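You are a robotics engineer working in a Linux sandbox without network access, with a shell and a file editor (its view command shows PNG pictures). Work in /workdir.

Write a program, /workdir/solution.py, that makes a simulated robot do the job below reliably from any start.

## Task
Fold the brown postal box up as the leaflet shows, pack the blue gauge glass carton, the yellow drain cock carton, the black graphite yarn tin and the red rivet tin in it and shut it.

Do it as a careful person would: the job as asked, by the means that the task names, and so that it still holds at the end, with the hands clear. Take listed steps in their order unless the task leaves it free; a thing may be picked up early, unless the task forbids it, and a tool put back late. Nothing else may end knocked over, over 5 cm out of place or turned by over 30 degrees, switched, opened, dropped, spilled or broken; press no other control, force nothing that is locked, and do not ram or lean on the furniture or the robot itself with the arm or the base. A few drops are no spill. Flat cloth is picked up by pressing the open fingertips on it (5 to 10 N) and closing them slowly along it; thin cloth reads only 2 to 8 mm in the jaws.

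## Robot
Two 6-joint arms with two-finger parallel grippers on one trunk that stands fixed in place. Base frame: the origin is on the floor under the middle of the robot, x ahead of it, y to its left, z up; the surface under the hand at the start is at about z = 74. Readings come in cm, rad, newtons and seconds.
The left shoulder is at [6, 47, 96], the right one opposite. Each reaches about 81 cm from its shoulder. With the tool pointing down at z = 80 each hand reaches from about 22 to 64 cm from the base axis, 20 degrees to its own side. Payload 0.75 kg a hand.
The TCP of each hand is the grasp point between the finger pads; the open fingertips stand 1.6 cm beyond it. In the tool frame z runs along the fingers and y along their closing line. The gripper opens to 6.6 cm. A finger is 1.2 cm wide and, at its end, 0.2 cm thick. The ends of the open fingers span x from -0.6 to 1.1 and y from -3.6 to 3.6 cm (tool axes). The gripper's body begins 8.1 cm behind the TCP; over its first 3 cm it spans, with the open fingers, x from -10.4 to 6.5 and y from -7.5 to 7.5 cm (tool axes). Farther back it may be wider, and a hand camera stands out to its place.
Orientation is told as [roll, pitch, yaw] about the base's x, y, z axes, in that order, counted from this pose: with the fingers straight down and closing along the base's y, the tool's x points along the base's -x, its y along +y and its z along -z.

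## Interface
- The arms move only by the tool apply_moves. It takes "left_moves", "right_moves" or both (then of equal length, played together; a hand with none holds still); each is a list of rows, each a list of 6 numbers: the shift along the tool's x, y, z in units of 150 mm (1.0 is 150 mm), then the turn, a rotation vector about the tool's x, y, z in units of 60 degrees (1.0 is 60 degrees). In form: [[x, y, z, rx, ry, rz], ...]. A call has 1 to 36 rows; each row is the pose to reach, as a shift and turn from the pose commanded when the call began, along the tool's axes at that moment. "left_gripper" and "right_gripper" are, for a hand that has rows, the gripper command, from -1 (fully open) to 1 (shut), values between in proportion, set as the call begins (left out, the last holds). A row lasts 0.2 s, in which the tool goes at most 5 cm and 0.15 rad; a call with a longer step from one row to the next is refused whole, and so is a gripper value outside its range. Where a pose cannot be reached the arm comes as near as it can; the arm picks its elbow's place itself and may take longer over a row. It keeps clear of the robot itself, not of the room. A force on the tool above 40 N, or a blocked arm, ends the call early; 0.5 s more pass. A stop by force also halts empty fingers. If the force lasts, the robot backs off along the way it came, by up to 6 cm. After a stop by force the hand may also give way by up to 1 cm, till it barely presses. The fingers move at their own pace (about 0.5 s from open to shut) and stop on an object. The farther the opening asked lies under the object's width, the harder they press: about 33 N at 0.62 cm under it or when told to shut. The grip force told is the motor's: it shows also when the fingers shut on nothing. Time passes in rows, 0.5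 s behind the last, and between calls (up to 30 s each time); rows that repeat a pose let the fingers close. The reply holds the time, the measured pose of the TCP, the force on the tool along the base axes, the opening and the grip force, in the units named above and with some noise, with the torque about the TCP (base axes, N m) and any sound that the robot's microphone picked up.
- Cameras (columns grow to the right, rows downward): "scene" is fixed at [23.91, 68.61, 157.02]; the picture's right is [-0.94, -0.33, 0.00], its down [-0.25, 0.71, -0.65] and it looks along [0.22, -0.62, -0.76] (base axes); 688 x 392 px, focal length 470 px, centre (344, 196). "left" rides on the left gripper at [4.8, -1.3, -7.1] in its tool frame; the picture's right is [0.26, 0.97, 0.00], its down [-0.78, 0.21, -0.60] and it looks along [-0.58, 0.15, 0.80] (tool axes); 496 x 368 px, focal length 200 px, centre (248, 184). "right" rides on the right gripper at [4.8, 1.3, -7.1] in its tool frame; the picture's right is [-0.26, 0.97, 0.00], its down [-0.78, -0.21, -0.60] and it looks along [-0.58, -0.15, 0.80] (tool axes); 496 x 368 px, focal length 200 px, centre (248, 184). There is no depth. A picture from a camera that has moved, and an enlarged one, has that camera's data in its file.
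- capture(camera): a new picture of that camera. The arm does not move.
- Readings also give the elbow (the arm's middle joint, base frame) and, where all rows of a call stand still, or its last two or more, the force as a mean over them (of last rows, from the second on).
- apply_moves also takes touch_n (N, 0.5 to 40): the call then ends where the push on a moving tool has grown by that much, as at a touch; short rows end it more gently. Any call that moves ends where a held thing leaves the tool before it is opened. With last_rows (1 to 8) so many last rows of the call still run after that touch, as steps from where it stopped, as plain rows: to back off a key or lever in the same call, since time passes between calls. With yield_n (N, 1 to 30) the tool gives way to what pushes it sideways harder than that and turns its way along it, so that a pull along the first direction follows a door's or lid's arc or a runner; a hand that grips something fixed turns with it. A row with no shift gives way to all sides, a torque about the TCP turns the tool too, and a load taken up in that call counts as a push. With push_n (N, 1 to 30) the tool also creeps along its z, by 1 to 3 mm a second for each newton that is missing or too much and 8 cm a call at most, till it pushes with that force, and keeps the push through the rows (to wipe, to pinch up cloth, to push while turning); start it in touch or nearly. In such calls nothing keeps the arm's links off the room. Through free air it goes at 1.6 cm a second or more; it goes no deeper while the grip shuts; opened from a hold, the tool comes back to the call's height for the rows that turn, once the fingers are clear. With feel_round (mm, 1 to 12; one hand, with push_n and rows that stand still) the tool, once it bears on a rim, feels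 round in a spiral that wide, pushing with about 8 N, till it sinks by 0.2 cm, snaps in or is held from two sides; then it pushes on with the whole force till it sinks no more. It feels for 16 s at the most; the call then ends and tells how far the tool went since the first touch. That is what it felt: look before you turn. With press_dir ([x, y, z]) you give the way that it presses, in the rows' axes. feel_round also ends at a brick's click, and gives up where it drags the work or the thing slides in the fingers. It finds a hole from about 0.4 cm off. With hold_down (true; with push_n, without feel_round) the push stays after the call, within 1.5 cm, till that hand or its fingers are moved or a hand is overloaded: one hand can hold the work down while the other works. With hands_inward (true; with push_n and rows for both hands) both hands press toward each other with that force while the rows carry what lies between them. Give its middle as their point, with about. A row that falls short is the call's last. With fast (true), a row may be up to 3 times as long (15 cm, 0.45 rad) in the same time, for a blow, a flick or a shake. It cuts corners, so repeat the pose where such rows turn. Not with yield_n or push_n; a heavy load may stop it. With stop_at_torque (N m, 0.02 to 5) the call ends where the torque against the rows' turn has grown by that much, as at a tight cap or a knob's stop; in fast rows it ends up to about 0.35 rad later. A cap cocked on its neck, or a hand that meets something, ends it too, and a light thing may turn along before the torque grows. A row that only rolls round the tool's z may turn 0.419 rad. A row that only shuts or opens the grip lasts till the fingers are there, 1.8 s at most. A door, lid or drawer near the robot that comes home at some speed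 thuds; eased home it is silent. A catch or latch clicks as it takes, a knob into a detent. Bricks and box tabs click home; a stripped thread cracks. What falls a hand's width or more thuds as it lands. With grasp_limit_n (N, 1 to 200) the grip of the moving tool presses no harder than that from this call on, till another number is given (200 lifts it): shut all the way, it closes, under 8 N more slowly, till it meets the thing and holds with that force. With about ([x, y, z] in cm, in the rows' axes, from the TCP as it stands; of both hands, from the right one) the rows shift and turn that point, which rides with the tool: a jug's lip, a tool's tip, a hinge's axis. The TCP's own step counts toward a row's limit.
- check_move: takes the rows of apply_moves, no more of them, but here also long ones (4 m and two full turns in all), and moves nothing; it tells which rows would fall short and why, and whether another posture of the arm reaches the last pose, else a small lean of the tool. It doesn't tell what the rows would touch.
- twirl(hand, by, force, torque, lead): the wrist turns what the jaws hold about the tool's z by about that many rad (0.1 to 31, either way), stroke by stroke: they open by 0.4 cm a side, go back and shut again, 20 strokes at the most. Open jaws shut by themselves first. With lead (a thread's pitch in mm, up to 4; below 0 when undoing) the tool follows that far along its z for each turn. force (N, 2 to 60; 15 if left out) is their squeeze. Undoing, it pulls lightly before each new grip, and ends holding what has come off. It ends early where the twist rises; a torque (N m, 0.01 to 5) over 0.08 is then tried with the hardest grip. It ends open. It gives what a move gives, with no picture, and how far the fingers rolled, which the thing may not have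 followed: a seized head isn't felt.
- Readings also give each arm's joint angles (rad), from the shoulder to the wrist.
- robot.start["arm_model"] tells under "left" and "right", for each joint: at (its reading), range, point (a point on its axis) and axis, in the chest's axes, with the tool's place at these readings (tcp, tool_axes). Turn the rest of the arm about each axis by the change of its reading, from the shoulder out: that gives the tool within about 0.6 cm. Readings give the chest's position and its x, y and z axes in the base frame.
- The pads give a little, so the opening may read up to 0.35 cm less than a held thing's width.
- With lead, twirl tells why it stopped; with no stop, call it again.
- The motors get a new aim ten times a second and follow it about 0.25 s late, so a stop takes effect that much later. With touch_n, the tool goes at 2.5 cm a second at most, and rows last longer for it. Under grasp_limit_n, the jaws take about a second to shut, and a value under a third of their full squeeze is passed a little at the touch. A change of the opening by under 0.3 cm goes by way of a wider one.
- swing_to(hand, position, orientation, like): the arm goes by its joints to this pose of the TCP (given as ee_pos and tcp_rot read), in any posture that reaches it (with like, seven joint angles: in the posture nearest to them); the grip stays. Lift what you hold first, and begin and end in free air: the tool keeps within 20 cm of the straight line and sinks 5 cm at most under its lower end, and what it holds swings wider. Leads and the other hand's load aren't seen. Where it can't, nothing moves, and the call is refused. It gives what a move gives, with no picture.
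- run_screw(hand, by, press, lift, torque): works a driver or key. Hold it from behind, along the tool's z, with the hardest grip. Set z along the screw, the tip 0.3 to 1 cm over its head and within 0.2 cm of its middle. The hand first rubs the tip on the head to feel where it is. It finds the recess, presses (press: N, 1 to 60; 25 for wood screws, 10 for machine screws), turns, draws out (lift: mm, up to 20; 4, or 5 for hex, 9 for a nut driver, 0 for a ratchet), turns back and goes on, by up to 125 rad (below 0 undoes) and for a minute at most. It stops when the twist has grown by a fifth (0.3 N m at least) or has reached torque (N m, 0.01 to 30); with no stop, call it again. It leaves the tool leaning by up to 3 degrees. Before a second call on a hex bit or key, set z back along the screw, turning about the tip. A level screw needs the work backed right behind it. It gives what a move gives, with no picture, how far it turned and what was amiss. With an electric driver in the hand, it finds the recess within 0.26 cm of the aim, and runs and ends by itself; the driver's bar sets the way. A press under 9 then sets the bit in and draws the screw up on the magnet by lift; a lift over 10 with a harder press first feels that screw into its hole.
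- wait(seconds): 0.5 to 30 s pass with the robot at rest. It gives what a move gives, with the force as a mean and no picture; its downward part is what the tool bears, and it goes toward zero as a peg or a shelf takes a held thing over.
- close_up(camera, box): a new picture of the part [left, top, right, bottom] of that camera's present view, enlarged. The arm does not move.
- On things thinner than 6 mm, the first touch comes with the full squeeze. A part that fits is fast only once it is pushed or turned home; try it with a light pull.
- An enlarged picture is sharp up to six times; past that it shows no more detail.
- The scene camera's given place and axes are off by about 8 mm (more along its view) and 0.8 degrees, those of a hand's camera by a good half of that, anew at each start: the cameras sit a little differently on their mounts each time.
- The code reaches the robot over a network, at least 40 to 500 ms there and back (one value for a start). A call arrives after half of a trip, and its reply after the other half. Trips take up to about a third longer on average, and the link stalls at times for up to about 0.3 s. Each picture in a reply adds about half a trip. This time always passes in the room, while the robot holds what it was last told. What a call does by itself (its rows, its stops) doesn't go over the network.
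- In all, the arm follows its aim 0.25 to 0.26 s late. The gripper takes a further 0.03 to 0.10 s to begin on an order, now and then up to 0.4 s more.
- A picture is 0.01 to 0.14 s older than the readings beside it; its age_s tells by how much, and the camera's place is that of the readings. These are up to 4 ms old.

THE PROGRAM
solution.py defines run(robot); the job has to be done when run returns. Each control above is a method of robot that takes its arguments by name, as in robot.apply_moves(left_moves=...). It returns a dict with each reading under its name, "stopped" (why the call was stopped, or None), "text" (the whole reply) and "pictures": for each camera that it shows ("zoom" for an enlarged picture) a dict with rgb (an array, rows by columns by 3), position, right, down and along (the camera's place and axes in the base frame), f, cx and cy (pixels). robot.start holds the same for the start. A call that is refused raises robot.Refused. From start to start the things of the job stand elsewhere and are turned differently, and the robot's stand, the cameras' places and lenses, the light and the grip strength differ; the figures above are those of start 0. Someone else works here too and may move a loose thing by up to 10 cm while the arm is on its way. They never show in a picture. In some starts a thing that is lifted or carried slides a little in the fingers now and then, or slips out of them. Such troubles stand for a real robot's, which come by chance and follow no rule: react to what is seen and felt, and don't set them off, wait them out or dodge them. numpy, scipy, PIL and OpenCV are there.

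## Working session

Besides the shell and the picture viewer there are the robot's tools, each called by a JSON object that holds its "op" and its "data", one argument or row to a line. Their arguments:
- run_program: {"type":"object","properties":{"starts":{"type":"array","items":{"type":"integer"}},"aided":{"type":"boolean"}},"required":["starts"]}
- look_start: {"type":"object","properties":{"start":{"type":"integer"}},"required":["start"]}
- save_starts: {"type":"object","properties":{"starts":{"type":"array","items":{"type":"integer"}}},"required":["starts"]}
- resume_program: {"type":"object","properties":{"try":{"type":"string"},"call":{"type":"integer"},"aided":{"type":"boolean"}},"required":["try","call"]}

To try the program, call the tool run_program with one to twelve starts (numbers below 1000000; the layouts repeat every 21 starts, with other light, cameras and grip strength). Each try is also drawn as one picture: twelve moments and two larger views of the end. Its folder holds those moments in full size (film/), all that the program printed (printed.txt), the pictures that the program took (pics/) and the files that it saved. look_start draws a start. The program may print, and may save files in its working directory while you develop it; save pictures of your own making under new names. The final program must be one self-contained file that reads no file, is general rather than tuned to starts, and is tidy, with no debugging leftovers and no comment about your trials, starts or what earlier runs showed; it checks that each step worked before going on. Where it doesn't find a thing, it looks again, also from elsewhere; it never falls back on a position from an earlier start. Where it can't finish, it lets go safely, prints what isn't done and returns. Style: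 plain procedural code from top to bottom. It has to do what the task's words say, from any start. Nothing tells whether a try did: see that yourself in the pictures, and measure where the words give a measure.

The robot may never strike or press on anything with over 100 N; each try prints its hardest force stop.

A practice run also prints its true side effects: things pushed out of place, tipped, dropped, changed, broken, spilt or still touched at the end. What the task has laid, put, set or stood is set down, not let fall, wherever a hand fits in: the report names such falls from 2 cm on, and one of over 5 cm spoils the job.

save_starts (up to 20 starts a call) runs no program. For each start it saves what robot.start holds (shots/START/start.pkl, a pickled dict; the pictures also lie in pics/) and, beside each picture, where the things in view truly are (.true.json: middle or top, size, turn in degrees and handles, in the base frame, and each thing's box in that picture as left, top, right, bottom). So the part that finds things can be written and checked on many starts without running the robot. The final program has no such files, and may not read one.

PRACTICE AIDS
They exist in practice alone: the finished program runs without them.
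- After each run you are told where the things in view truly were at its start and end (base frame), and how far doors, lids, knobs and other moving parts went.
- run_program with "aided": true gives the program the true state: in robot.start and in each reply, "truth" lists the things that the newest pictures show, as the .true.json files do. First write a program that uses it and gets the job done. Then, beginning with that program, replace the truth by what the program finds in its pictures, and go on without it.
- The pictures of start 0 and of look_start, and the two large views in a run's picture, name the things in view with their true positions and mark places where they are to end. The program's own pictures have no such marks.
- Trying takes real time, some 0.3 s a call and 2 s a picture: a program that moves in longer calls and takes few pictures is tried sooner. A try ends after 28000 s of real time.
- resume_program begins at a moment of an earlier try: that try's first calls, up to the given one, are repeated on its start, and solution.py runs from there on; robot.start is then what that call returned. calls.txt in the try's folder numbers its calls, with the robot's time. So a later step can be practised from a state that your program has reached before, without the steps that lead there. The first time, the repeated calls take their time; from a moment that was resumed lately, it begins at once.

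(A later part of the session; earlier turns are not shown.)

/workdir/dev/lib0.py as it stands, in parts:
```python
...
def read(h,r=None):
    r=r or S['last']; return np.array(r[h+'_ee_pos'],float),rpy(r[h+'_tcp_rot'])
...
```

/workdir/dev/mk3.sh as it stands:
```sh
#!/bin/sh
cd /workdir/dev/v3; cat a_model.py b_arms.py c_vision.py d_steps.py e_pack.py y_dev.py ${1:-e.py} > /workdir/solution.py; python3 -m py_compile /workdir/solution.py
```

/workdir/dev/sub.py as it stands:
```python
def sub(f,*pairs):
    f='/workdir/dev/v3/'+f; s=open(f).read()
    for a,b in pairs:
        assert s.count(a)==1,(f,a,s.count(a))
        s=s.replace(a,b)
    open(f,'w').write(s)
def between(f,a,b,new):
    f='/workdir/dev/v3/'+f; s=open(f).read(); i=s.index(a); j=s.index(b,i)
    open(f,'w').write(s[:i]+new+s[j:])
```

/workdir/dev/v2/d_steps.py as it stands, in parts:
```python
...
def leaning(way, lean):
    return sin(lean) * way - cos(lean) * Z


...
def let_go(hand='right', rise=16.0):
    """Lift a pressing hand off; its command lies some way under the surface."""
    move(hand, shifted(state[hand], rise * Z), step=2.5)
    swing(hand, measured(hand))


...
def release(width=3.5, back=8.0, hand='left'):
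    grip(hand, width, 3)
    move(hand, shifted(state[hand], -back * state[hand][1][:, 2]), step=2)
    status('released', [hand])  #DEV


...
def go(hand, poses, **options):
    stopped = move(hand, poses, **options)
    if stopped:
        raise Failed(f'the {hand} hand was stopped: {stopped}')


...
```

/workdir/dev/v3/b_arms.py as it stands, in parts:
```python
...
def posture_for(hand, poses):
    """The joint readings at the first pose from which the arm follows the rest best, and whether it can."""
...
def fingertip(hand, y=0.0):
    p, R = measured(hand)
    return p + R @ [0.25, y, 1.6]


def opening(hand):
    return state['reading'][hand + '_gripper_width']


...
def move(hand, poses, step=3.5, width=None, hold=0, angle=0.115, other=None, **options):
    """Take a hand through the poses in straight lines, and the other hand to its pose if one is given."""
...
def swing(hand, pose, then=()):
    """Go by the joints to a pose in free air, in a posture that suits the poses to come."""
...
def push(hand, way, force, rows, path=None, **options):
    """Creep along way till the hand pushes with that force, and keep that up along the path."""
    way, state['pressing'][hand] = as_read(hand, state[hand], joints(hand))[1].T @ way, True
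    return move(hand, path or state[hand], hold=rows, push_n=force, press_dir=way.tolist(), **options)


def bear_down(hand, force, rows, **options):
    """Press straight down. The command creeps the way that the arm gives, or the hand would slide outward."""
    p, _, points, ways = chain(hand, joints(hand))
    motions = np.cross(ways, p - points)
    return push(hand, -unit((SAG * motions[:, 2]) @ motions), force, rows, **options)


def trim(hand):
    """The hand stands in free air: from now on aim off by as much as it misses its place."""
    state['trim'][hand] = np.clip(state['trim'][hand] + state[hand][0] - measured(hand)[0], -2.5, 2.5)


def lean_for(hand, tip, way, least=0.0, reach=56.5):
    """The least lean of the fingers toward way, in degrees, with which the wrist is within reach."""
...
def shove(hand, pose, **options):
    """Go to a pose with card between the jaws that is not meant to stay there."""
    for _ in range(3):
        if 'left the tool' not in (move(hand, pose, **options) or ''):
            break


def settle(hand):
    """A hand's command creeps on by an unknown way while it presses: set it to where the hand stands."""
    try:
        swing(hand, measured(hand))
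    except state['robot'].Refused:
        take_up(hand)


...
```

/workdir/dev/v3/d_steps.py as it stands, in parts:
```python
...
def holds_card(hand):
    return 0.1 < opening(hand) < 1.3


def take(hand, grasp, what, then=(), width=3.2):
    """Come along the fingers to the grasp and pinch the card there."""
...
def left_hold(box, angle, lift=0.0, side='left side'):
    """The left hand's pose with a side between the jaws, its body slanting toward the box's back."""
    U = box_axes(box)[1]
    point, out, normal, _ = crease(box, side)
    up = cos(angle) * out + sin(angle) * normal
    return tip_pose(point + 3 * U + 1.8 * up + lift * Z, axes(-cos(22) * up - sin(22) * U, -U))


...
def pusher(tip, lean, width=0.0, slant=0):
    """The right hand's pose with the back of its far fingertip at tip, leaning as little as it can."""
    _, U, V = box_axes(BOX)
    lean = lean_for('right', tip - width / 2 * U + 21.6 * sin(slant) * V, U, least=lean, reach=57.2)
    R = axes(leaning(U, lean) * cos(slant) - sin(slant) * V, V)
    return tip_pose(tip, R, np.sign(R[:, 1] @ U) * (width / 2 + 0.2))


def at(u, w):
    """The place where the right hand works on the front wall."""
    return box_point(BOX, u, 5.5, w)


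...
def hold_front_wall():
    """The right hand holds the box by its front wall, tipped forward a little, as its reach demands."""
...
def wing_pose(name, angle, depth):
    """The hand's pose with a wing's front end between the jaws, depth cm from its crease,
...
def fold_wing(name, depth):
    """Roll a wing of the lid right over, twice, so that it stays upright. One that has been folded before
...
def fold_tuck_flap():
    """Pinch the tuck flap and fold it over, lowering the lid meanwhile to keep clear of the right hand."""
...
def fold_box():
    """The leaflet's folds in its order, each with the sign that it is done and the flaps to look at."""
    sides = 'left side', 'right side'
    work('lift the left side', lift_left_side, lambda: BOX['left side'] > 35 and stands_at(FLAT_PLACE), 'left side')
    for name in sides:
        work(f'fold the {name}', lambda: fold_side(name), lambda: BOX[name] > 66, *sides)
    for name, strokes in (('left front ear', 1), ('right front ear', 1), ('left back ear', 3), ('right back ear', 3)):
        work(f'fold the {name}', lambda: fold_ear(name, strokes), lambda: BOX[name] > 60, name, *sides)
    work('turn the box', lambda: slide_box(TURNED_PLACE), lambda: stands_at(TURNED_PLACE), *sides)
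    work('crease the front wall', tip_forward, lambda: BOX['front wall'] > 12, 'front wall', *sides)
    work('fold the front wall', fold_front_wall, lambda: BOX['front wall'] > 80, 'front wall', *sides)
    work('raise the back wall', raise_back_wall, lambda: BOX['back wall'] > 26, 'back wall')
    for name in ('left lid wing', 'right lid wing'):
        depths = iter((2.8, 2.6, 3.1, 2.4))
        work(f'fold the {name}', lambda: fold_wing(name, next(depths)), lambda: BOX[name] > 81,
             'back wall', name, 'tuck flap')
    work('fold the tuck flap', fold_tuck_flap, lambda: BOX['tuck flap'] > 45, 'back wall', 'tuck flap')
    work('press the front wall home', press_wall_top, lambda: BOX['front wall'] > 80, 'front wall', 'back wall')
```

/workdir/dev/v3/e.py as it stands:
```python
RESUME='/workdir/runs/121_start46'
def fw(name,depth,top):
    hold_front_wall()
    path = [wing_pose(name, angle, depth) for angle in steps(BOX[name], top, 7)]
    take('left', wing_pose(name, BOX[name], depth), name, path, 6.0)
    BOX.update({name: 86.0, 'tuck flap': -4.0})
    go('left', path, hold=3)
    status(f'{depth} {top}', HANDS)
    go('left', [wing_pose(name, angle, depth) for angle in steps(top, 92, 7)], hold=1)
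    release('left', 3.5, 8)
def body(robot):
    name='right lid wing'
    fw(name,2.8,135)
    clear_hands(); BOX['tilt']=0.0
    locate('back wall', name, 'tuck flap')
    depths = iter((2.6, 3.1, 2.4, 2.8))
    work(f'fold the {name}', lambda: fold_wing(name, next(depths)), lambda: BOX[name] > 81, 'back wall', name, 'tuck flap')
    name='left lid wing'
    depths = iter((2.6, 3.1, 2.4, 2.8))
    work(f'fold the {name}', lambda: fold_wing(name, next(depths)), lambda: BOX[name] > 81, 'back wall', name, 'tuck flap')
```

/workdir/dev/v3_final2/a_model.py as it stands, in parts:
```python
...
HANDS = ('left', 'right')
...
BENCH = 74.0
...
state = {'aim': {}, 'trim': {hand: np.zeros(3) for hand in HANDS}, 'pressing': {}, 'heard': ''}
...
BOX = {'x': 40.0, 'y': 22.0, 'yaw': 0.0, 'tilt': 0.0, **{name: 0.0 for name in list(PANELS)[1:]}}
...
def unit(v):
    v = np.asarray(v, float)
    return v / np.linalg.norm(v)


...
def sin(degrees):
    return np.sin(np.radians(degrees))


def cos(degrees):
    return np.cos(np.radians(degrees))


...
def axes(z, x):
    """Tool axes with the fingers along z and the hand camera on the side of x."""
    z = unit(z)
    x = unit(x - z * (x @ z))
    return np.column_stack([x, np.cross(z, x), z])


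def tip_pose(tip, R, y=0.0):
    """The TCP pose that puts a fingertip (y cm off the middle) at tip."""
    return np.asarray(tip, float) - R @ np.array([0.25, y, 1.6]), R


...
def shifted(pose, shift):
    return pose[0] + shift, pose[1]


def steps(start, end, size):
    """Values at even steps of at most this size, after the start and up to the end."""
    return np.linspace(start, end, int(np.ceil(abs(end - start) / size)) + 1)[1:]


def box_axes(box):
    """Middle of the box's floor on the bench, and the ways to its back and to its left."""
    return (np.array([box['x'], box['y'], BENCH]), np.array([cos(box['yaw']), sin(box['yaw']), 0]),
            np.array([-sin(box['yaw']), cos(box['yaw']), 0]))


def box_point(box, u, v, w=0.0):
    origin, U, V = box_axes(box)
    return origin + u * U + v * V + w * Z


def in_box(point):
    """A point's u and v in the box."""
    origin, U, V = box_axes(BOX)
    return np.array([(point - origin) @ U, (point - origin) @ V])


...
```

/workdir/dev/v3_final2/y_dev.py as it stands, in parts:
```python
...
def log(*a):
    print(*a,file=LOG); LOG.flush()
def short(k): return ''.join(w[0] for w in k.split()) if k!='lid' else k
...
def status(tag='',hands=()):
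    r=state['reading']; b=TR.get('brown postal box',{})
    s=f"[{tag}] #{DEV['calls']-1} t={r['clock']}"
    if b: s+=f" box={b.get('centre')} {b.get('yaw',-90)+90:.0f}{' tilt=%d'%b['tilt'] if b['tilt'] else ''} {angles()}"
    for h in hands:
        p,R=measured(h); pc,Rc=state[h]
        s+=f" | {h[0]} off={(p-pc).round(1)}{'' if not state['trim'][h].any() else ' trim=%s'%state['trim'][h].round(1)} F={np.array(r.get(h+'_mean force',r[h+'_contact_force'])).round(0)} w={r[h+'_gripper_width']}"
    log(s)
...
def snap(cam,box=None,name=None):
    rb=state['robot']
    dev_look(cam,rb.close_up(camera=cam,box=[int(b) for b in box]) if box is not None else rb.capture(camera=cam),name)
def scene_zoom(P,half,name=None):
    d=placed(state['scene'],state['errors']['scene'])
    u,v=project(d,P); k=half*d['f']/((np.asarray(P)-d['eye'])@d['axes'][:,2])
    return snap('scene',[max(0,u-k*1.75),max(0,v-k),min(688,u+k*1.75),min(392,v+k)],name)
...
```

```bash
cd /workdir; sed 's/ls=90 //; s/lfe=90 //; s/rfe=90 //' runs/125_start46/log.txt | cut -c1-220
```

```text
resumed 502.8 503.2
[2.8 135] #276 t=520.9 box=[38.8, 15.5, 75.5] 89 tilt=10 lbe=90 rbe=90 fw=90 wt=80 iw=100 bw=33 lid=5 rlw=134 tf=-7 | l off=[-0.3 -0.3 -0.1] F=[10. -3. -2.] w=0.18 | r off=[-0.1  0.1 -0.1] F=[-1. -1.  2.] w=0.84
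   seen#50 37.6 10.7 90.3 276/0 err=-0.2,-0.0,0.3 bw=30/31 rlw=74/70 tf=-4/-6
--- fold the right lid wing t=536.2
  !! short left [ 0.49  1.3  -0.23] 7deg goal [45.9  34.4  88.71] #301
[right lid wing] #301 t=575.1 box=[38.7, 15.6, 76.2] 90 tilt=12 rs=89 lbe=90 fw=90 wt=81 iw=100 lid=-11 rlw=136 tf=-18 | l off=[ 0.5  1.3 -0.2] F=[14.  2. -4.] w=0.41 | r off=[-0.   0.2  0.2] F=[-3. -4.  7.] w=0.83
  !! short left [0.69 1.46 0.09] 9deg goal [45.71 34.74 88.33] #302
[right lid wing] #302 t=581.6 box=[38.8, 15.7, 76.6] 89 tilt=14 rs=89 lbe=90 fw=90 wt=81 iw=100 lid=-11 rlw=139 tf=-20 | l off=[0.7 1.5 0.1] F=[5. 1. 4.] w=0.6 | r off=[-0.1  0.4  0.4] F=[-4. -6.  8.] w=0.83
   seen#53 38.7 15.7 89.6 163/10 err=-0.3,0.1,0.6 bw=30/31 rlw=80/79 tf=-4/-6 tilt=11
--- fold the right lid wing t=593.3
[right lid wing] #318 t=620.5 box=[38.7, 15.6, 75.8] 90 tilt=11 lbe=90 rbe=90 fw=90 wt=82 iw=98 lid=-5 rlw=143 tf=-27 | l off=[ 0.2  0.6 -0.1] F=[ 9. -0. -2.] w=0.26 | r off=[-0.1  0.2 -0. ] F=[-2. -2.  5.] w=0.83
  !! short left [ 0.27  0.86 -0.07] 6deg goal [45.58 34.85 88.42] #319
[right lid wing] #319 t=627.0 box=[38.7, 15.6, 76.0] 89 tilt=12 rs=89 lbe=90 fw=90 wt=82 iw=98 lid=-8 rlw=146 tf=-21 | l off=[ 0.3  0.9 -0.1] F=[3. 0. 4.] w=0.5 | r off=[-0.1  0.3  0.1] F=[-2. -2.  6.] w=0.83
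   seen#56 38.7 15.6 89.3 185/2 err=-0.3,0.0,-0.7 bw=30/31 rlw=86/84 tf=-4/-4 tilt=11
--- fold the left lid wing t=638.7
  !! short left [-0.37  0.18 -0.18] 5deg goal [31.57 34.57 88.71] #335
[left lid wing] #335 t=666.4 box=[38.8, 15.5, 75.6] 90 tilt=11 lbe=90 fw=90 wt=82 iw=98 bw=30 lid=-7 llw=142 tf=-28 | l off=[-0.4  0.2 -0.2] F=[-9.  2.  0.] w=0.28 | r off=[ 0.2  0.1 -0.1] F=[ 0. -2.  4.] w=0.83
  !! short left [-0.45  0.22 -0.32] 6deg goal [31.77 34.9  88.33] #336
[left lid wing] #336 t=672.9 box=[39.0, 15.4, 75.8] 91 tilt=12 lbe=90 fw=90 wt=82 iw=98 bw=30 lid=-12 llw=146 tf=-32 | l off=[-0.4  0.2 -0.3] F=[-8.  3. -1.] w=0.5 | r off=[ 0.5 -0.  -0.1] F=[ 0. -2.  4.] w=0.83
   seen#59 38.8 15.5 89.8 206/2 err=-0.2,-0.1,-0.2 bw=30/30 llw=86/81 tf=-4/-14 tilt=11
end 685.0 real=212
```

```bash
cd /workdir; git status 2>/dev/null | head -3; grep -n "def fold_wing" -A26 dev/v3/d_steps.py
```

```text
573:def fold_wing(name, depth):
574-    """Roll a wing of the lid right over, twice, so that it stays upright. One that has been folded before
575-    is laid flat and gripped anew, for only there is the depth of the grip known well."""
576-    def stroke(start, end):
577-        return [wing_pose(name, angle, depth) for angle in steps(start, end, 7)]
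578-
579-    hold_front_wall()
580-    start = BOX[name]
581-    take('left', wing_pose(name, start, depth), name, stroke(start, 0) + stroke(0, 165), 6.0)
582-    BOX.update({name: 86.0, 'tuck flap': -4.0})
583-    if start > 20:
584-        go('left', stroke(start, 0), hold=1)
585-        move('left', state['left'], width=1.4, hold=3)
586-        shove('left', state['left'], width=0, hold=3)
587-        snap('left', name=f'regrip{depth}')  #DEV
588-    go('left', stroke(0, 153), hold=3)
589-    status(name, HANDS)  #DEV
590-    move('left', stroke(153, 100) + stroke(100, 165), hold=3)  # at the very end the wing may slip out
591-    status(name, HANDS)  #DEV
592-    if holds_card('left'):
593-        move('left', stroke(165, 92), hold=1)
594-    release('left', 3.5, 8)
595-
596-
597-def fold_tuck_flap():
598-    """Pinch the tuck flap and fold it over, lowering the lid meanwhile to keep clear of the right hand."""
599-    hold_front_wall()
```

```bash
cd /workdir; python3 - <<'EOF'
exec(open('/workdir/dev/sub.py').read())
between('d_steps.py','def fold_wing(','def fold_tuck_flap(','''def fold_wing(name, depth):
    """Roll a wing of the lid right over, twice, so that it stays upright."""
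    def stroke(start, end):
        return [wing_pose(name, angle, depth) for angle in steps(start, end, 7)]

    hold_front_wall()
    start = BOX[name]
    take('left', wing_pose(name, start, depth), name, stroke(start, 165), 6.0)
    BOX.update({name: 86.0, 'tuck flap': -4.0})
    go('left', stroke(start, 155), hold=3)
    status(name, HANDS)  #DEV
    move('left', stroke(155, 100) + stroke(100, 165), hold=3)  # at the very end the wing may slip out
    status(name, HANDS)  #DEV
    if holds_card('left'):
        move('left', stroke(165, 92), hold=1)
    release('left', 3.5, 8)


''')
sub('d_steps.py',("iter((2.8, 2.6, 3.1, 2.4))\n","iter((2.8, 3.6, 3.2, 4.0))  # too deep a grip wedges the finger against the lid\n"))
EOF
sed -i 's/iter((2.6, 3.1, 2.4, 2.8))/iter((3.6,3.2,4.0,3.6))/' dev/v3/e.py; sh dev/mk3.sh
```

```text
(no output)
```

{"op": "resume_program", "data": {
  "try": "121_start46",
  "call": 271,
  "aided": true
}}

```text
start 46: the program ran to its end; ended at 606 s after 45 calls; force stops 0; side effects: post box front is still touched; post box inner is still touched; picture: runs/126_start46/film.png
truly, at the start (base frame, cm): brown postal box middle [35.3, 18.3, 74.1], turned -125.0 degrees; blue gauge glass carton middle [42.8, -12.4, 76.0], turned -88.0 degrees; brown postal box inside top [35.5, 18.2, 74.3], turned -125.0 degrees; yellow drain cock carton middle [31.1, -12.4, 76.0], turned -88.0 degrees; black graphite yarn tin middle [43.1, -21.6, 75.9], turned -88.0 degrees; red rivet tin middle [31.4, -21.6, 75.9], turned -88.0 degrees; brown postal box right side middle [28.2, 8.0, 74.1], turned to 0.0 degrees (shut 90.0, open 0.0); order board middle [36.7, -16.4, 74.5], turned -88.0 degrees; brown postal box front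 wall middle [27.0, 24.0, 74.1], turned to -0.0 degrees (shut 90.0, open 0.0); brown postal box back wall middle [43.6, 12.6, 74.1], turned to -0.0 degrees (shut 90.0, open 0.0); brown postal box right back ear middle [36.4, 2.3, 74.1], turned to 0.0 degrees (shut 90.0, open 0.0); brown postal box right front ear middle [19.8, 13.8, 74.1], turned to -0.0 degrees (shut 90.0, open 0.0); brown postal box wall top middle [24.8, 25.6, 74.1], turned to -0.0 degrees (shut 90.0, open 0.0); brown postal box inner wall middle [22.6, 27.1, 74.1], turned to -0.0 degrees (shut 90.0, open 0.0); brown postal box left side middle [42.5, 28.7, 74.1], turned to 0.0 degrees (shut 90.0, open 0.0); brown postal box left back ear middle [50.7, 23.0, 74.1], turned to 0.0 degrees (shut 90.0, open 0.0)
truly, at the end (base frame, cm): brown postal box middle [38.7, 15.6, 75.5], turned -1.0 degrees; blue gauge glass carton middle [42.8, -12.4, 76.0], turned -88.0 degrees; brown postal box inside top [38.7, 15.8, 75.7], turned -1.0 degrees; yellow drain cock carton middle [31.1, -12.4, 76.0], turned -88.0 degrees; black graphite yarn tin middle [43.1, -21.6, 75.9], turned -88.0 degrees; brown postal box left front ear middle [31.3, 8.1, 76.6], turned to 89.6 degrees (shut 90.0, open 0.0); brown postal box inner wall middle [38.6, 8.3, 76.8], turned to 98.5 degrees (shut 90.0, open 0.0); brown postal box front wall middle [38.6, 7.6, 76.5], turned to 89.6 degrees (shut 90.0, open 0.0); brown postal box wall top middle [38.6, 7.5, 79.0], turned to 82.0 degrees (shut 90.0, open 0.0); brown postal box left side middle [28.5, 15.3, 77.9], turned to 89.7 degrees (shut 90.0, open 0.0); brown postal box left back ear middle [31.3, 22.5, 79.2], turned to 90.3 degrees (shut 90.0, open 0.0); brown postal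 box right side middle [48.8, 15.1, 77.9], turned to 88.8 degrees (shut 90.0, open 0.0); brown postal box back wall middle [38.8, 24.9, 78.5], turned to 33.3 degrees (shut 90.0, open 0.0); brown postal box right back ear middle [46.2, 22.3, 79.2], turned to 89.9 degrees (shut 90.0, open 0.0); brown postal box left lid wing middle [29.1, 30.9, 86.6], turned to 89.2 degrees (shut 90.0, open 0.0); order board middle [36.7, -16.4, 74.5], turned -88.0 degrees
truly, parts that move: brown postal box right side turns from 90 (shut) to 0 (open) degrees: 0 at the start, 0 to 88.8 on the way, 88.8 at the end; brown postal box front wall turns from 90 (shut) to 0 (open) degrees: -0 at the start, -0 to 89.8 on the way, 89.6 at the end; brown postal box back wall turns from 90 (shut) to 0 (open) degrees: -0 at the start, -0 to 37.3 on the way, 33.3 at the end; brown postal box right back ear turns from 90 (shut) to 0 (open) degrees: 0 at the start, 0 to 90.2 on the way, 89.9 at the end; brown postal box right front ear turns from 90 (shut) to 0 (open) degrees: -0 at the start, -0 to -0 on the way, -0 at the end; brown postal box wall top turns from 90 (shut) to 0 (open) degrees: -0 at the start, -0 to 82 on the way, 82 at the end; brown postal box inner wall turns from 90 (shut) to 0 (open) degrees: -0 at the start, -0 to 100.4 on the way, 98.5 at the end; brown postal box left side turns from 90 (shut) to 0 (open) degrees: 0 at the start, 0 to 89.9 on the way, 89.7 at the end
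```

```bash
cd /workdir; sed 's/ls=90 //; s/lfe=90 //; s/rfe=90 //' runs/126_start46/log.txt | cut -c1-220
```

```text
resumed 502.8 503.2
[2.8 135] #276 t=521.0 box=[38.9, 15.5, 75.4] 89 tilt=10 lbe=90 rbe=90 fw=90 wt=80 iw=100 bw=33 lid=5 rlw=134 tf=-7 | l off=[-0.2 -0.2 -0.1] F=[10. -3. -2.] w=0.18 | r off=[-0.1  0.1 -0.1] F=[-1. -1.  3.] w=0.85
   seen#50 37.6 10.6 89.9 276/0 err=-0.1,-0.1,-0.1 bw=30/31 rlw=72/70 tf=-4/-6
--- fold the right lid wing t=536.4
  !! short left [ 0.32  0.89 -0.1 ] 5deg goal [44.96 34.18 88.97] #296
[right lid wing] #296 t=557.0 box=[38.6, 15.7, 75.9] 91 tilt=11 lbe=90 rbe=90 fw=90 wt=81 iw=99 lid=-8 rlw=143 tf=-28 | l off=[ 0.3  0.9 -0.1] F=[ 9.  0. -2.] w=0.31 | r off=[-0.   0.2 -0. ] F=[-4. -8.  7.] w=0.83
  !! short left [0.51 1.09 0.03] 6deg goal [44.74 34.57 88.52] #297
[right lid wing] #297 t=563.6 box=[38.6, 15.7, 76.1] 90 tilt=12 lbe=90 fw=90 wt=82 iw=99 bw=28 lid=-10 rlw=146 tf=-24 | l off=[0.5 1.1 0. ] F=[4. 1. 3.] w=0.48 | r off=[-0.1  0.3  0.1] F=[-3. -6.  7.] w=0.83
   seen#52 38.8 15.6 90.0 190/4 err=-0.2,0.1,-0.0 bw=32/33 rlw=86/85 tf=-4/-5 tilt=11
--- fold the left lid wing t=575.2
[left lid wing] #308 t=587.5 box=[38.8, 15.5, 75.5] 90 tilt=10 rs=89 lbe=90 fw=90 wt=82 iw=99 bw=31 lid=-2 llw=148 tf=-34 | l off=[-0.2  0.1 -0.2] F=[-8.  2.  1.] w=0.22 | r off=[ 0.1  0.1 -0.1] F=[-1. -3.  4.] w=0.84
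[left lid wing] #309 t=593.9 box=[38.9, 15.5, 75.5] 91 tilt=11 rs=89 lbe=90 fw=90 wt=82 iw=98 bw=31 lid=-5 llw=151 tf=-32 | l off=[-0.3  0.2 -0.3] F=[-9.  2.  1.] w=0.38 | r off=[ 0.3  0.1 -0.1] F=[-0. -2.  3.] w=0.83
   seen#54 38.4 15.7 88.7 206/1 err=-0.3,-0.0,-0.3 bw=32/33 llw=86/89 tf=-4/-2 tilt=10
end 605.9 real=148
```

```bash
cd /workdir; cat > dev/v3/e.py <<'EOF'
RESUME='/workdir/runs/121_start11'
def st2(tag):
    tip=fingertip('right')
    log(tag,' '.join(f"{short(k)}={TR[k]['now']:.1f}" for k in ('front wall','wall top','inner wall')),'tip',in_box(tip).round(2),round(tip[2]-BENCH,2),'w',opening('right'),'F',np.round(state['reading'].get('right_mean force',state['reading']['right_contact_force'])),state['heard'],TR['brown postal box']['centre'],TR['brown postal box']['tilt'])
def new_hold():
    move('right', state['right'], width=1.3, hold=3, grasp_limit_n=200)
    settle('right')
    shove('right', pusher(at(-7.3, 2.2), 0, 0, 12), step=0.6, hold=1, other=left_hold(BOX, 91))
    move('right', state['right'], width=0, hold=4)
    st2('new hold')
def body(robot):
    U=box_axes(BOX)[1]; state['heard']=''
    new_hold()
    for k in range(3):
        for squeeze in (22,18,14,10):
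            push('right', unit(-Z - 0.5 * U), 26, 6, width=0, grasp_limit_n=squeeze); st2(f'seat {squeeze}')
            if 'click' in state['heard']: return
        new_hold()
EOF
sh dev/mk3.sh
```

```text
(no output)
```

{"op": "resume_program", "data": {
  "try": "121_start11",
  "call": 230,
  "aided": true
}}

```text
start 11: the program ran to its end; ended at 514 s after 29 calls; force stops 0; side effects: post box front is still touched; post box inner is still touched; post box left side is still touched; picture: runs/127_start11/film.png
truly, at the start (base frame, cm): brown postal box middle [34.5, 17.5, 74.1], turned -56.0 degrees; blue gauge glass carton middle [42.0, -7.9, 76.0], turned -88.0 degrees; brown postal box inside top [34.7, 17.5, 74.3], turned -56.0 degrees; yellow drain cock carton middle [30.3, -8.0, 76.0], turned -88.0 degrees; black graphite yarn tin middle [42.4, -17.1, 75.9], turned -88.0 degrees; red rivet tin middle [30.7, -17.2, 75.9], turned -88.0 degrees; brown postal box front wall middle [26.2, 11.8, 74.1], turned to -0.0 degrees (shut 90.0, open 0.0); brown postal box right side middle [41.5, 7.0, 74.1], turned to 0.0 degrees (shut 90.0, open 0.0); brown postal box wall top middle [23.9, 10.3, 74.1], turned to -0.0 degrees (shut 90.0, open 0.0); brown postal box right front ear middle [33.1, 1.3, 74.1], turned to -0.0 degrees (shut 90.0, open 0.0); brown postal box inner wall middle [21.7, 8.8, 74.1], turned to -0.0 degrees (shut 90.0, open 0.0); brown postal box back wall middle [42.9, 23.1, 74.1], turned to -0.0 degrees (shut 90.0, open 0.0); brown postal box right back ear middle [49.8, 12.7, 74.1], turned to 0.0 degrees (shut 90.0, open 0.0); brown postal box left side middle [27.5, 27.9, 74.1], turned to 0.0 degrees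 (shut 90.0, open 0.0); brown postal box left front ear middle [19.0, 22.1, 74.1], turned to -0.0 degrees (shut 90.0, open 0.0); order board middle [36.0, -11.9, 74.5], turned -88.0 degrees
truly, at the end (base frame, cm): brown postal box middle [38.9, 14.8, 75.2], turned 2.0 degrees; blue gauge glass carton middle [42.0, -7.9, 76.0], turned -88.0 degrees; brown postal box inside top [38.9, 15.0, 75.3], turned 2.0 degrees; yellow drain cock carton middle [30.3, -8.0, 76.0], turned -88.0 degrees; black graphite yarn tin middle [42.4, -17.1, 75.9], turned -88.0 degrees; brown postal box left front ear middle [31.9, 7.3, 77.6], turned to 89.6 degrees (shut 90.0, open 0.0); brown postal box left side middle [28.8, 14.5, 77.4], turned to 91.3 degrees (shut 90.0, open 0.0); brown postal box left back ear middle [31.2, 21.9, 77.1], turned to 90.0 degrees (shut 90.0, open 0.0); brown postal box front wall middle [39.1, 7.2, 77.8], turned to 89.8 degrees (shut 90.0, open 0.0); brown postal box inner wall middle [39.1, 7.9, 78.1], turned to 109.1 degrees (shut 90.0, open 0.0); brown postal box wall top middle [39.1, 7.6, 80.3], turned to 69.5 degrees (shut 90.0, open 0.0); brown postal box back wall middle [38.5, 24.9, 74.8], turned to 0.1 degrees (shut 90.0, open 0.0); brown postal box right front ear middle [46.4, 7.8, 78.0], turned to 89.6 degrees (shut 90.0, open 0.0); brown postal box left lid wing middle [26.7, 34.3, 74.4], turned to 0.6 degrees (shut 90.0, open 0.0); brown postal box right side middle [49.1, 15.2, 77.7], turned to 88.3 degrees (shut 90.0, open 0.0); brown postal box right back ear middle [46.1, 22.4, 77.5], turned to 90.6 degrees (shut 90.0, open 0.0)
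truly, parts that move: brown postal box front wall turns from 90 (shut) to 0 (open) degrees: -0 at the start, -3.4 to 91.3 on the way, 89.8 at the end; brown postal box right side turns from 90 (shut) to 0 (open) degrees: 0 at the start, -1.5 to 140.8 on the way, 88.3 at the end; brown postal box wall top turns from 90 (shut) to 0 (open) degrees: -0 at the start, -0 to 78.1 on the way, 69.5 at the end; brown postal box right front ear turns from 90 (shut) to 0 (open) degrees: -0 at the start, -8 to 159 on the way, 89.6 at the end; brown postal box inner wall turns from 90 (shut) to 0 (open) degrees: -0 at the start, -0 to 111.2 on the way, 109.1 at the end; brown postal box back wall turns from 90 (shut) to 0 (open) degrees: -0 at the start, -2.1 to 13.1 on the way, 0.1 at the end; brown postal box right back ear turns from 90 (shut) to 0 (open) degrees: 0 at the start, -7.9 to 156.4 on the way, 90.6 at the end; brown postal box left side turns from 90 (shut) to 0 (open) degrees: 0 at the start, -0.1 to 142.4 on the way, 91.3 at the end
```

```bash
cd /workdir; cat runs/127_start11/log.txt | cut -c1-200
```

```text
resumed 458.1 458.1
new hold fw=90.0 wt=69.5 iw=110.5 tip [-7.42  5.84] 2.14 w 0.95 F [  7.  20. -10.]  [38.3, 15.6, 74.3] 1
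seat 22 fw=89.9 wt=67.6 iw=110.6 tip [-7.36  5.76] 2.01 w 1.1 F [ 6. 18.  3.]  [38.3, 15.6, 74.2] 0
seat 18 fw=89.6 wt=70.1 iw=106.1 tip [-7.26  5.59] 1.42 w 1.3 F [ 0.  9. 21.]  [38.4, 15.6, 74.1] 0
seat 14 fw=89.5 wt=70.2 iw=105.9 tip [-7.18  5.55] 0.31 w 1.56 F [-0. 10. 23.]  [38.4, 15.6, 74.1] 0
seat 10 fw=89.5 wt=70.0 iw=106.0 tip [-7.14  5.52] 0.29 w 1.62 F [ 1. 15. 32.]  [38.4, 15.6, 74.2] 0
  !! short right [-0.12  0.12 -1.94] 9deg goal [32.93  7.65 77.78] #238
  !! STOP right #240 stopped in row 5 (right hand): the held thing left the tool; the commanded pose is now the measured 
  !! STOP left #240 stopped in row 5 (right hand): the held thing left the tool; the commanded pose is now the measured 
new hold fw=90.0 wt=69.5 iw=110.5 tip [-7.54  5.04] 2.47 w 0.94 F [ 5.  9. -6.]  [38.9, 15.5, 74.7] 1
seat 22 fw=90.0 wt=68.8 iw=111.2 tip [-7.5   4.99] 2.06 w 0.98 F [ 7. 16.  4.]  [38.9, 15.6, 74.4] 2
seat 18 fw=89.8 wt=69.7 iw=108.4 tip [-7.45  4.87] 1.52 w 1.14 F [ 0.  5. 22.]  [38.9, 15.6, 74.4] 2
seat 14 fw=89.7 wt=69.8 iw=108.2 tip [-7.45  4.88] 0.24 w 1.27 F [ 2.  9. 23.]  [38.9, 15.4, 74.5] 3
seat 10 fw=89.7 wt=69.7 iw=108.1 tip [-7.45  4.86] 0.23 w 1.28 F [ 1. 12. 33.]  [38.9, 15.4, 74.5] 3
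  !! short right [ 0.61 -0.1  -1.79] 8deg goal [32.93  7.65 77.78] #247
  text ["right hand out of reach, approached as far as the arm can: row 1 (row 1: the arm can't take that pose from this posture; short by 0.0 cm and 0.105 rad"]
new hold fw=89.8 wt=69.6 iw=108.9 tip [-8.02  5.32] 1.55 w 1.05 F [ -7. -19.   0.]  [38.8, 14.8, 75.1] 3
seat 22 fw=90.0 wt=70.0 iw=110.1 tip [-8.    5.49] 0.33 w 0.92 F [3. 8. 6.]  [38.6, 14.9, 74.6] 3
seat 18 fw=89.8 wt=71.0 iw=108.8 tip [-7.92  5.42] 0.23 w 1.01 F [ 2.  9. 24.]  [38.6, 14.9, 74.6] 4
seat 14 fw=89.8 wt=71.4 iw=108.4 tip [-7.93  5.39] 0.21 w 1.01 F [-1.  4. 29.]  [38.7, 14.9, 74.6] 4
seat 10 fw=89.8 wt=71.5 iw=108.1 tip [-7.93  5.33] 0.19 w 1.02 F [-0.  6. 31.]  [38.7, 14.9, 74.6] 4
  !! short right [ 0.22 -0.53 -1.83] 5deg goal [32.93  7.65 77.78] #255
  text ["right hand out of reach, approached as far as the arm can: row 1 (row 1: the arm can't take that pose from this posture; short by 0.0 cm and 0.087 rad"]
new hold fw=89.8 wt=69.5 iw=109.1 tip [-8.06  5.18] 1.64 w 1.08 F [ -7. -19.   1.]  [38.9, 14.8, 75.2] 2
end 514.3 real=518
```

```bash
cd /workdir; grep -n "def hold_box" -A14 dev/v3_final2/d_steps.py; grep -n "def squeeze_front_wall" -A34 dev/v3_final2/d_steps.py | tail -22; python3 - <<'EOF'
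s=open('/workdir/dev/v3/e.py').read().split('def body')[0]
s+='''
def press_top(hand,v,force=20):
    U, tip = box_axes(BOX)[1], box_point(BOX, -6.85, v, 5.2)
    pose = tip_pose(tip, axes(leaning(U, lean_for(hand, tip, U) if hand == 'right' else -6), -U))
    swing(hand, shifted(pose, 7 * Z))
    go(hand, shifted(pose, 1.5 * Z), step=1.5, width=0, hold=1)
    trim(hand)
    go(hand, shifted(pose, 0.2 * Z), hold=1)
    st2('above')
    bear_down(hand, force, 9)
    st2('pressed')
    let_go(hand, 12)
    st2('off')
def body(robot):
    U=box_axes(BOX)[1]; state['heard']=''
    for squeeze in (15,13,11):
        push('right', unit(-Z - 0.35 * U), 13, 6, width=0, grasp_limit_n=squeeze); st2(f'seat {squeeze}')
    new_hold()
    for squeeze in (15,11):
        push('right', unit(-Z - 0.35 * U), 13, 6, width=0, grasp_limit_n=squeeze); st2(f'seat {squeeze}')
    move('right', state['right'], width=2.5, hold=3, grasp_limit_n=200)
    let_go('right', 10); st2('released')
    move('left', left_hold(BOX, 90), hold=1)
    for k in range(2):
        press_top('right',5.5)
        if 'click' in state['heard']: return
'''
open('/workdir/dev/v3/e.py','w').write(s)
EOF
sh dev/mk3.sh
```

```text
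381:def hold_box(angles):
382-    """The left hand presses the box onto the bench. Look where that, with its flaps at these angles, stands."""
383-    bear_down('left', 14, 5, hold_down=True)
384-    status('held', HANDS)  #DEV
385-    views = [look('left'), look_closely(box_surroundings())]
386-    box = refine(search_place({**BOX, **angles}, views, 3, 7.5), views)[0]
387-    dev_located(box, views, (), 0)  #DEV
388-    BOX.update({key: box[key] for key in ('x', 'y', 'yaw')})
389-
390-
391-def raise_front_wall():
392-    """A finger of the right hand lifts the front wall, and the left hand draws the box up against it."""
393-    carry_box({'x': 41.0, 'y': 24.0, 'yaw': 90.0})
394-    swing('right', pusher(at(-18.9, 10), 12), [pusher(at(-8, 4), 14)])
395-    go('right', pusher(at(-18.9, 4), 12), step=1.5, width=0, hold=1)
439-    for _ in range(4):
440-        shove('right', pusher(at(-7.0, 0.9), 0, 0, 12), width=0, hold=4)
441-        status('squeezed', HANDS)  #DEV
442-        if fingertip('right')[2] < BENCH + 2.3:
443-            astride(12, -7.0, 0.3, grasp_limit_n=13)
444-            astride(25, -7.1, 0.0)
445-            astride(25, -7.3, 0.3, grasp_limit_n=200)
446-            astride(12, -7.2, 0.8)
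447-            if opening('right') < 1.1:
448-                break
449-        shove('right', pusher(at(-5.0, 1.0), 0, 3.4, 12), width=3.4, hold=3, other=left_hold(BOX, 91))
450-        status('reopened', HANDS)  #DEV
451-    else:
452-        raise Failed('the inner wall does not go down')
453-    for squeeze in (15, 13, 11):
454-        if 'click' not in state['heard']:
455-            push('right', unit(-Z - 0.35 * U), 12, 6, width=0, grasp_limit_n=squeeze)
456-            status('seated', HANDS)  #DEV
457-    move('right', state['right'], width=2.5, hold=3, grasp_limit_n=200)
458-    let_go('right', 10)
459-    move('left', left_hold(BOX, 90), hold=1)
460-
```

{"op": "resume_program", "data": {
  "try": "121_start11",
  "call": 230,
  "aided": true
}}

```text
start 11: the program ran to its end; ended at 502 s after 25 calls; force stops 0; side effects: post box left side is still touched; picture: runs/128_start11/film.png
truly, at the start (base frame, cm): brown postal box middle [34.5, 17.5, 74.1], turned -56.0 degrees; blue gauge glass carton middle [42.0, -7.9, 76.0], turned -88.0 degrees; brown postal box inside top [34.7, 17.5, 74.3], turned -56.0 degrees; yellow drain cock carton middle [30.3, -8.0, 76.0], turned -88.0 degrees; black graphite yarn tin middle [42.4, -17.1, 75.9], turned -88.0 degrees; red rivet tin middle [30.7, -17.2, 75.9], turned -88.0 degrees; brown postal box front wall middle [26.2, 11.8, 74.1], turned to -0.0 degrees (shut 90.0, open 0.0); brown postal box right side middle [41.5, 7.0, 74.1], turned to 0.0 degrees (shut 90.0, open 0.0); brown postal box wall top middle [23.9, 10.3, 74.1], turned to -0.0 degrees (shut 90.0, open 0.0); brown postal box right front ear middle [33.1, 1.3, 74.1], turned to -0.0 degrees (shut 90.0, open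 0.0); brown postal box inner wall middle [21.7, 8.8, 74.1], turned to -0.0 degrees (shut 90.0, open 0.0); brown postal box back wall middle [42.9, 23.1, 74.1], turned to -0.0 degrees (shut 90.0, open 0.0); brown postal box right back ear middle [49.8, 12.7, 74.1], turned to 0.0 degrees (shut 90.0, open 0.0); brown postal box left side middle [27.5, 27.9, 74.1], turned to 0.0 degrees (shut 90.0, open 0.0); brown postal box left front ear middle [19.0, 22.1, 74.1], turned to -0.0 degrees (shut 90.0, open 0.0); order board middle [36.0, -11.9, 74.5], turned -88.0 degrees
truly, at the end (base frame, cm): brown postal box middle [38.1, 15.0, 74.1], turned 1.0 degrees; blue gauge glass carton middle [42.0, -7.9, 76.0], turned -88.0 degrees; brown postal box inside top [38.1, 15.1, 74.3], turned 1.0 degrees; black graphite yarn tin middle [42.4, -17.1, 75.9], turned -88.0 degrees; brown postal box left side middle [27.9, 14.8, 76.6], turned to 89.2 degrees (shut 90.0, open 0.0); brown postal box left back ear middle [30.5, 22.2, 76.6], turned to 90.0 degrees (shut 90.0, open 0.0); brown postal box inner wall middle [38.2, 6.0, 79.3], turned to 65.1 degrees (shut 90.0, open 0.0); brown postal box back wall middle [38.0, 25.0, 74.2], turned to 0.2 degrees (shut 90.0, open 0.0); brown postal box wall top middle [38.3, 3.9, 77.9], turned to 42.4 degrees (shut 90.0, open 0.0); brown postal box front wall middle [38.2, 5.6, 75.9], turned to 45.6 degrees (shut 90.0, open 0.0); brown postal box left lid wing middle [26.3, 34.8, 74.2], turned to 1.2 degrees (shut 90.0, open 0.0); brown postal box right front ear middle [46.1, 7.6, 77.2], turned to 85.9 degrees (shut 90.0, open 0.0); brown postal box right back ear middle [46.1, 22.4, 77.1], turned to 90.7 degrees (shut 90.0, open 0.0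); brown postal box lid middle [37.9, 34.6, 74.2], turned to -0.2 degrees (shut 90.0, open 0.0); brown postal box right side middle [48.8, 15.1, 76.5], turned to 76.0 degrees (shut 90.0, open 0.0); order board middle [36.0, -11.9, 74.5], turned -88.0 degrees
truly, parts that move: brown postal box front wall turns from 90 (shut) to 0 (open) degrees: -0 at the start, -0 to 90.4 on the way, 45.6 at the end; brown postal box right side turns from 90 (shut) to 0 (open) degrees: 0 at the start, 0 to 89.8 on the way, 76 at the end; brown postal box wall top turns from 90 (shut) to 0 (open) degrees: -0 at the start, -0 to 70.7 on the way, 42.4 at the end; brown postal box right front ear turns from 90 (shut) to 0 (open) degrees: -0 at the start, -0 to 85.9 on the way, 85.9 at the end; brown postal box inner wall turns from 90 (shut) to 0 (open) degrees: -0 at the start, -0 to 110.9 on the way, 65.1 at the end; brown postal box back wall turns from 90 (shut) to 0 (open) degrees: -0 at the start, -1.4 to 0.2 on the way, 0.2 at the end; brown postal box right back ear turns from 90 (shut) to 0 (open) degrees: 0 at the start, 0 to 90.8 on the way, 90.7 at the end; brown postal box left side turns from 90 (shut) to 0 (open) degrees: 0 at the start, 0 to 90.8 on the way, 89.2 at the end
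```

```bash
cd /workdir; cat runs/128_start11/log.txt | cut -c1-200
```

```text
resumed 458.1 458.1
seat 15 fw=90.4 wt=69.8 iw=110.3 tip [-6.97  5.78] 0.98 w 0.85 F [ 0.  3. 13.]  [38.3, 16.3, 75.3] 9
seat 13 fw=90.3 wt=70.0 iw=110.1 tip [-6.94  5.76] 0.97 w 0.85 F [-2. -2. 16.]  [38.3, 16.3, 75.3] 9
seat 11 fw=90.3 wt=70.1 iw=110.0 tip [-6.92  5.74] 0.97 w 0.85 F [-2. -4. 16.]  [38.3, 16.3, 75.3] 9
new hold fw=90.0 wt=69.7 iw=110.4 tip [-7.51  5.64] 2.13 w 0.93 F [ 1.  4. -2.]  [38.3, 15.5, 74.2] 0
seat 15 fw=89.9 wt=69.9 iw=109.4 tip [-7.45  5.52] 1.93 w 1.05 F [ 2. 10. 10.]  [38.3, 15.5, 74.1] 0
seat 11 fw=89.8 wt=70.6 iw=108.1 tip [-7.39  5.39] 1.57 w 1.1 F [-0.  5. 14.]  [38.3, 15.5, 74.1] 0
  !! short right [ 0.47 -1.8  -4.06] 1deg goal [32.93  7.65 87.78] #240
released fw=51.6 wt=42.1 iw=64.9 tip [-9.33  5.15] 8.24 w 2.5 F [ -6. -12.  -0.]  [38.1, 14.9, 74.1] 0
above fw=57.1 wt=42.1 iw=65.3 tip [-6.54  5.63] 6.08 w 0.0 F [ -7. -13.   8.]  [38.1, 14.9, 74.1] 0
pressed fw=57.1 wt=46.1 iw=75.8 tip [-6.3   5.65] 5.12 w 0.0 F [ 3.  7. 16.]  [38.1, 14.9, 74.1] 0
  !! short right [-0.41 -0.95 -2.83] 0deg goal [32.98  8.27 93.  ] #247
off fw=49.3 wt=42.5 iw=65.1 tip [-7.79  5.97] 14.44 w 0.0 F [-1. -2. -2.]  [38.1, 14.9, 74.1] 0
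above fw=53.1 wt=42.6 iw=66.1 tip [-6.58  5.44] 6.17 w 0.0 F [ -4. -10.  10.]  [38.1, 15.0, 74.1] 0
pressed fw=54.3 wt=46.8 iw=75.4 tip [-6.31  5.53] 5.18 w 0.0 F [ 4.  8. 16.]  [38.1, 15.0, 74.1] 0
  !! short right [-0.47 -0.88 -3.  ] 0deg goal [32.98  8.27 93.  ] #253
off fw=45.6 wt=42.4 iw=65.1 tip [-7.65  6.01] 14.37 w 0.0 F [5. 9. 0.]  [38.1, 15.0, 74.1] 0
end 502.1 real=58
```

```bash
cd /workdir; python3 - <<'EOF'
s=open('/workdir/dev/v3/e.py').read().split('def body')[0]
s+='''
def body(robot):
    _,U,V=box_axes(BOX); state['heard']=''
    new_hold()
    move('right', state['right'], width=0, hold=4, grasp_limit_n=13); st2('light')
    release('left', 2.5); st2('left off')
    tip = box_point(BOX, -6.95, -6, 5.2)
    pose = tip_pose(tip, axes(leaning(U, -15)*cos(12)+sin(12)*V, -U))
    log(posture_for('left',[shifted(pose, 7 * Z+5*U),pose]))
    swing('left', shifted(pose, 7 * Z+5*U))
    go('left', shifted(pose, 1.5 * Z), step=1.5, width=0, hold=1)
    trim('left')
    snap('left',name='b_left'); scene_zoom(tip+8*Z,20,'b_scene')
    go('left', shifted(pose, 0.2 * Z), hold=1)
    st2('above'); status('above',HANDS)
    bear_down('left', 20, 9)
    st2('pressed'); status('pressed',HANDS)
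    scene_zoom(tip+3*Z,12,'b_scene2')
    let_go('left', 8)
    st2('off')
'''
open('/workdir/dev/v3/e.py','w').write(s)
EOF
sh dev/mk3.sh
```

```text
(no output)
```

{"op": "resume_program", "data": {
  "try": "121_start11",
  "call": 230,
  "aided": true
}}

```text
start 11: the program ran to its end; ended at 482 s after 17 calls; force stops 0; side effects: post box front is still touched; post box inner is still touched; picture: runs/129_start11/film.png
truly, at the start (base frame, cm): brown postal box middle [34.5, 17.5, 74.1], turned -56.0 degrees; blue gauge glass carton middle [42.0, -7.9, 76.0], turned -88.0 degrees; brown postal box inside top [34.7, 17.5, 74.3], turned -56.0 degrees; yellow drain cock carton middle [30.3, -8.0, 76.0], turned -88.0 degrees; black graphite yarn tin middle [42.4, -17.1, 75.9], turned -88.0 degrees; red rivet tin middle [30.7, -17.2, 75.9], turned -88.0 degrees; brown postal box front wall middle [26.2, 11.8, 74.1], turned to -0.0 degrees (shut 90.0, open 0.0); brown postal box right side middle [41.5, 7.0, 74.1], turned to 0.0 degrees (shut 90.0, open 0.0); brown postal box wall top middle [23.9, 10.3, 74.1], turned to -0.0 degrees (shut 90.0, open 0.0); brown postal box right front ear middle [33.1, 1.3, 74.1], turned to -0.0 degrees (shut 90.0, open 0.0); brown postal box inner wall middle [21.7, 8.8, 74.1], turned to -0.0 degrees (shut 90.0, open 0.0); brown postal box back wall middle [42.9, 23.1, 74.1], turned to -0.0 degrees (shut 90.0, open 0.0); brown postal box right back ear middle [49.8, 12.7, 74.1], turned to 0.0 degrees (shut 90.0, open 0.0); brown postal box left side middle [27.5, 27.9, 74.1], turned to 0.0 degrees (shut 90.0, open 0.0); brown postal box left front ear middle [19.0, 22.1, 74.1], turned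 to -0.0 degrees (shut 90.0, open 0.0); order board middle [36.0, -11.9, 74.5], turned -88.0 degrees
truly, at the end (base frame, cm): brown postal box middle [38.5, 16.0, 75.4], turned 3.0 degrees; blue gauge glass carton middle [42.0, -7.9, 76.0], turned -88.0 degrees; brown postal box inside top [38.5, 16.1, 75.6], turned 3.0 degrees; yellow drain cock carton middle [30.3, -8.0, 76.0], turned -88.0 degrees; black graphite yarn tin middle [42.4, -17.1, 75.9], turned -88.0 degrees; red rivet tin middle [30.7, -17.2, 75.9], turned -88.0 degrees; brown postal box inner wall middle [39.0, 8.7, 77.3], turned to 103.5 degrees (shut 90.0, open 0.0); brown postal box front wall middle [39.0, 8.1, 77.0], turned to 89.7 degrees (shut 90.0, open 0.0); brown postal box wall top middle [39.1, 8.2, 79.5], turned to 76.8 degrees (shut 90.0, open 0.0); brown postal box left side middle [28.5, 15.1, 78.2], turned to 91.3 degrees (shut 90.0, open 0.0); brown postal box right front ear middle [46.3, 8.9, 76.8], turned to 89.6 degrees (shut 90.0, open 0.0); brown postal box right side middle [48.8, 16.3, 77.4], turned to 88.6 degrees (shut 90.0, open 0.0); brown postal box left back ear middle [30.8, 22.6, 78.8], turned to 88.1 degrees (shut 90.0, open 0.0); brown postal box right back ear middle [45.7, 23.4, 78.3], turned to 90.8 degrees (shut 90.0, open 0.0); brown postal box back wall middle [37.9, 26.0, 76.4], turned to -1.6 degrees (shut 90.0, open 0.0); order board middle [36.0, -11.9, 74.5], turned -88.0 degrees
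truly, parts that move: brown postal box front wall turns from 90 (shut) to 0 (open) degrees: -0 at the start, -0 to 90 on the way, 89.7 at the end; brown postal box right side turns from 90 (shut) to 0 (open) degrees: 0 at the start, 0 to 88.6 on the way, 88.6 at the end; brown postal box wall top turns from 90 (shut) to 0 (open) degrees: -0 at the start, -0 to 77 on the way, 76.8 at the end; brown postal box right front ear turns from 90 (shut) to 0 (open) degrees: -0 at the start, -0 to 89.6 on the way, 89.6 at the end; brown postal box inner wall turns from 90 (shut) to 0 (open) degrees: -0 at the start, -0 to 110.9 on the way, 103.5 at the end; brown postal box back wall turns from 90 (shut) to 0 (open) degrees: -0 at the start, -1.6 to 0.4 on the way, -1.6 at the end; brown postal box right back ear turns from 90 (shut) to 0 (open) degrees: 0 at the start, 0 to 90.8 on the way, 90.8 at the end; brown postal box left side turns from 90 (shut) to 0 (open) degrees: 0 at the start, 0 to 91.6 on the way, 91.3 at the end
```

```bash
cd /workdir; cat runs/129_start11/log.txt | cut -c1-240; cd runs/129_start11;  python3 -c "
import cv2,numpy as np,os
cv2.imwrite('/tmp/m.png',np.hstack([cv2.resize(cv2.imread(k+'.png'),(640,400)) for k in ('b_left','b_scene','b_scene2') if os.path.exists(k+'.png')]))"
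```

```text
resumed 458.1 458.1
new hold fw=90.0 wt=69.4 iw=110.6 tip [-7.42  5.82] 2.14 w 0.91 F [ 8. 23. -9.]  [38.3, 15.6, 74.4] 1
light fw=90.0 wt=69.3 iw=110.7 tip [-7.42  5.83] 2.14 w 0.99 F [  3.   8. -11.]  [38.3, 15.6, 74.4] 1
left off fw=90.0 wt=69.7 iw=110.3 tip [-7.51  5.52] 2.41 w 0.92 F [ 4.  9. -7.]  [38.8, 15.6, 74.8] 2
(array([0.56, 0.64, 0.  , 1.28, 0.34, 1.27, 2.05]), True)
above fw=90.0 wt=70.0 iw=110.1 tip [-7.33  5.46] 2.7 w 0.87 F [ 3.  9. -6.]  [38.6, 15.9, 75.3] 6
[above] #242 t=476.6 box=[38.6, 15.9, 75.3] 93 tilt=6 ls=91 rs=88 lfe=90 rfe=90 lbe=88 rbe=91 fw=90 wt=70 iw=110 bw=-2 | l off=[-0.1 -0.   0.1] trim=[0.2 0.  0.1] F=[-12.  10.   4.] w=0.0 | r off=[0.  0.1 0.5] F=[ 3.  9. -6.] w=0.87
pressed fw=89.7 wt=76.6 iw=103.7 tip [-7.5   5.25] 2.7 w 0.88 F [ 3.  5. -7.]  [38.9, 15.8, 76.0] 11
[pressed] #243 t=479.3 box=[38.9, 15.8, 76.0] 92 tilt=11 ls=91 rs=89 lfe=90 rfe=90 lbe=88 rbe=91 fw=90 wt=77 iw=104 bw=-2 | l off=[ 0.1 -0.4 -0.1] trim=[0.2 0.  0.1] F=[ 6. -4. 18.] w=0.0 | r off=[ 0.3 -0.   0.5] F=[ 3.  5. -7.] w=0.88
  !! short left [-0.81  0.62 -2.74] 0deg goal [44.74  9.7  88.85] #245
off fw=89.7 wt=76.8 iw=103.5 tip [-7.31  5.53] 2.79 w 0.87 F [ 2.  5. -5.]  [38.5, 16.0, 75.4] 6
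end 482.3 real=25
```

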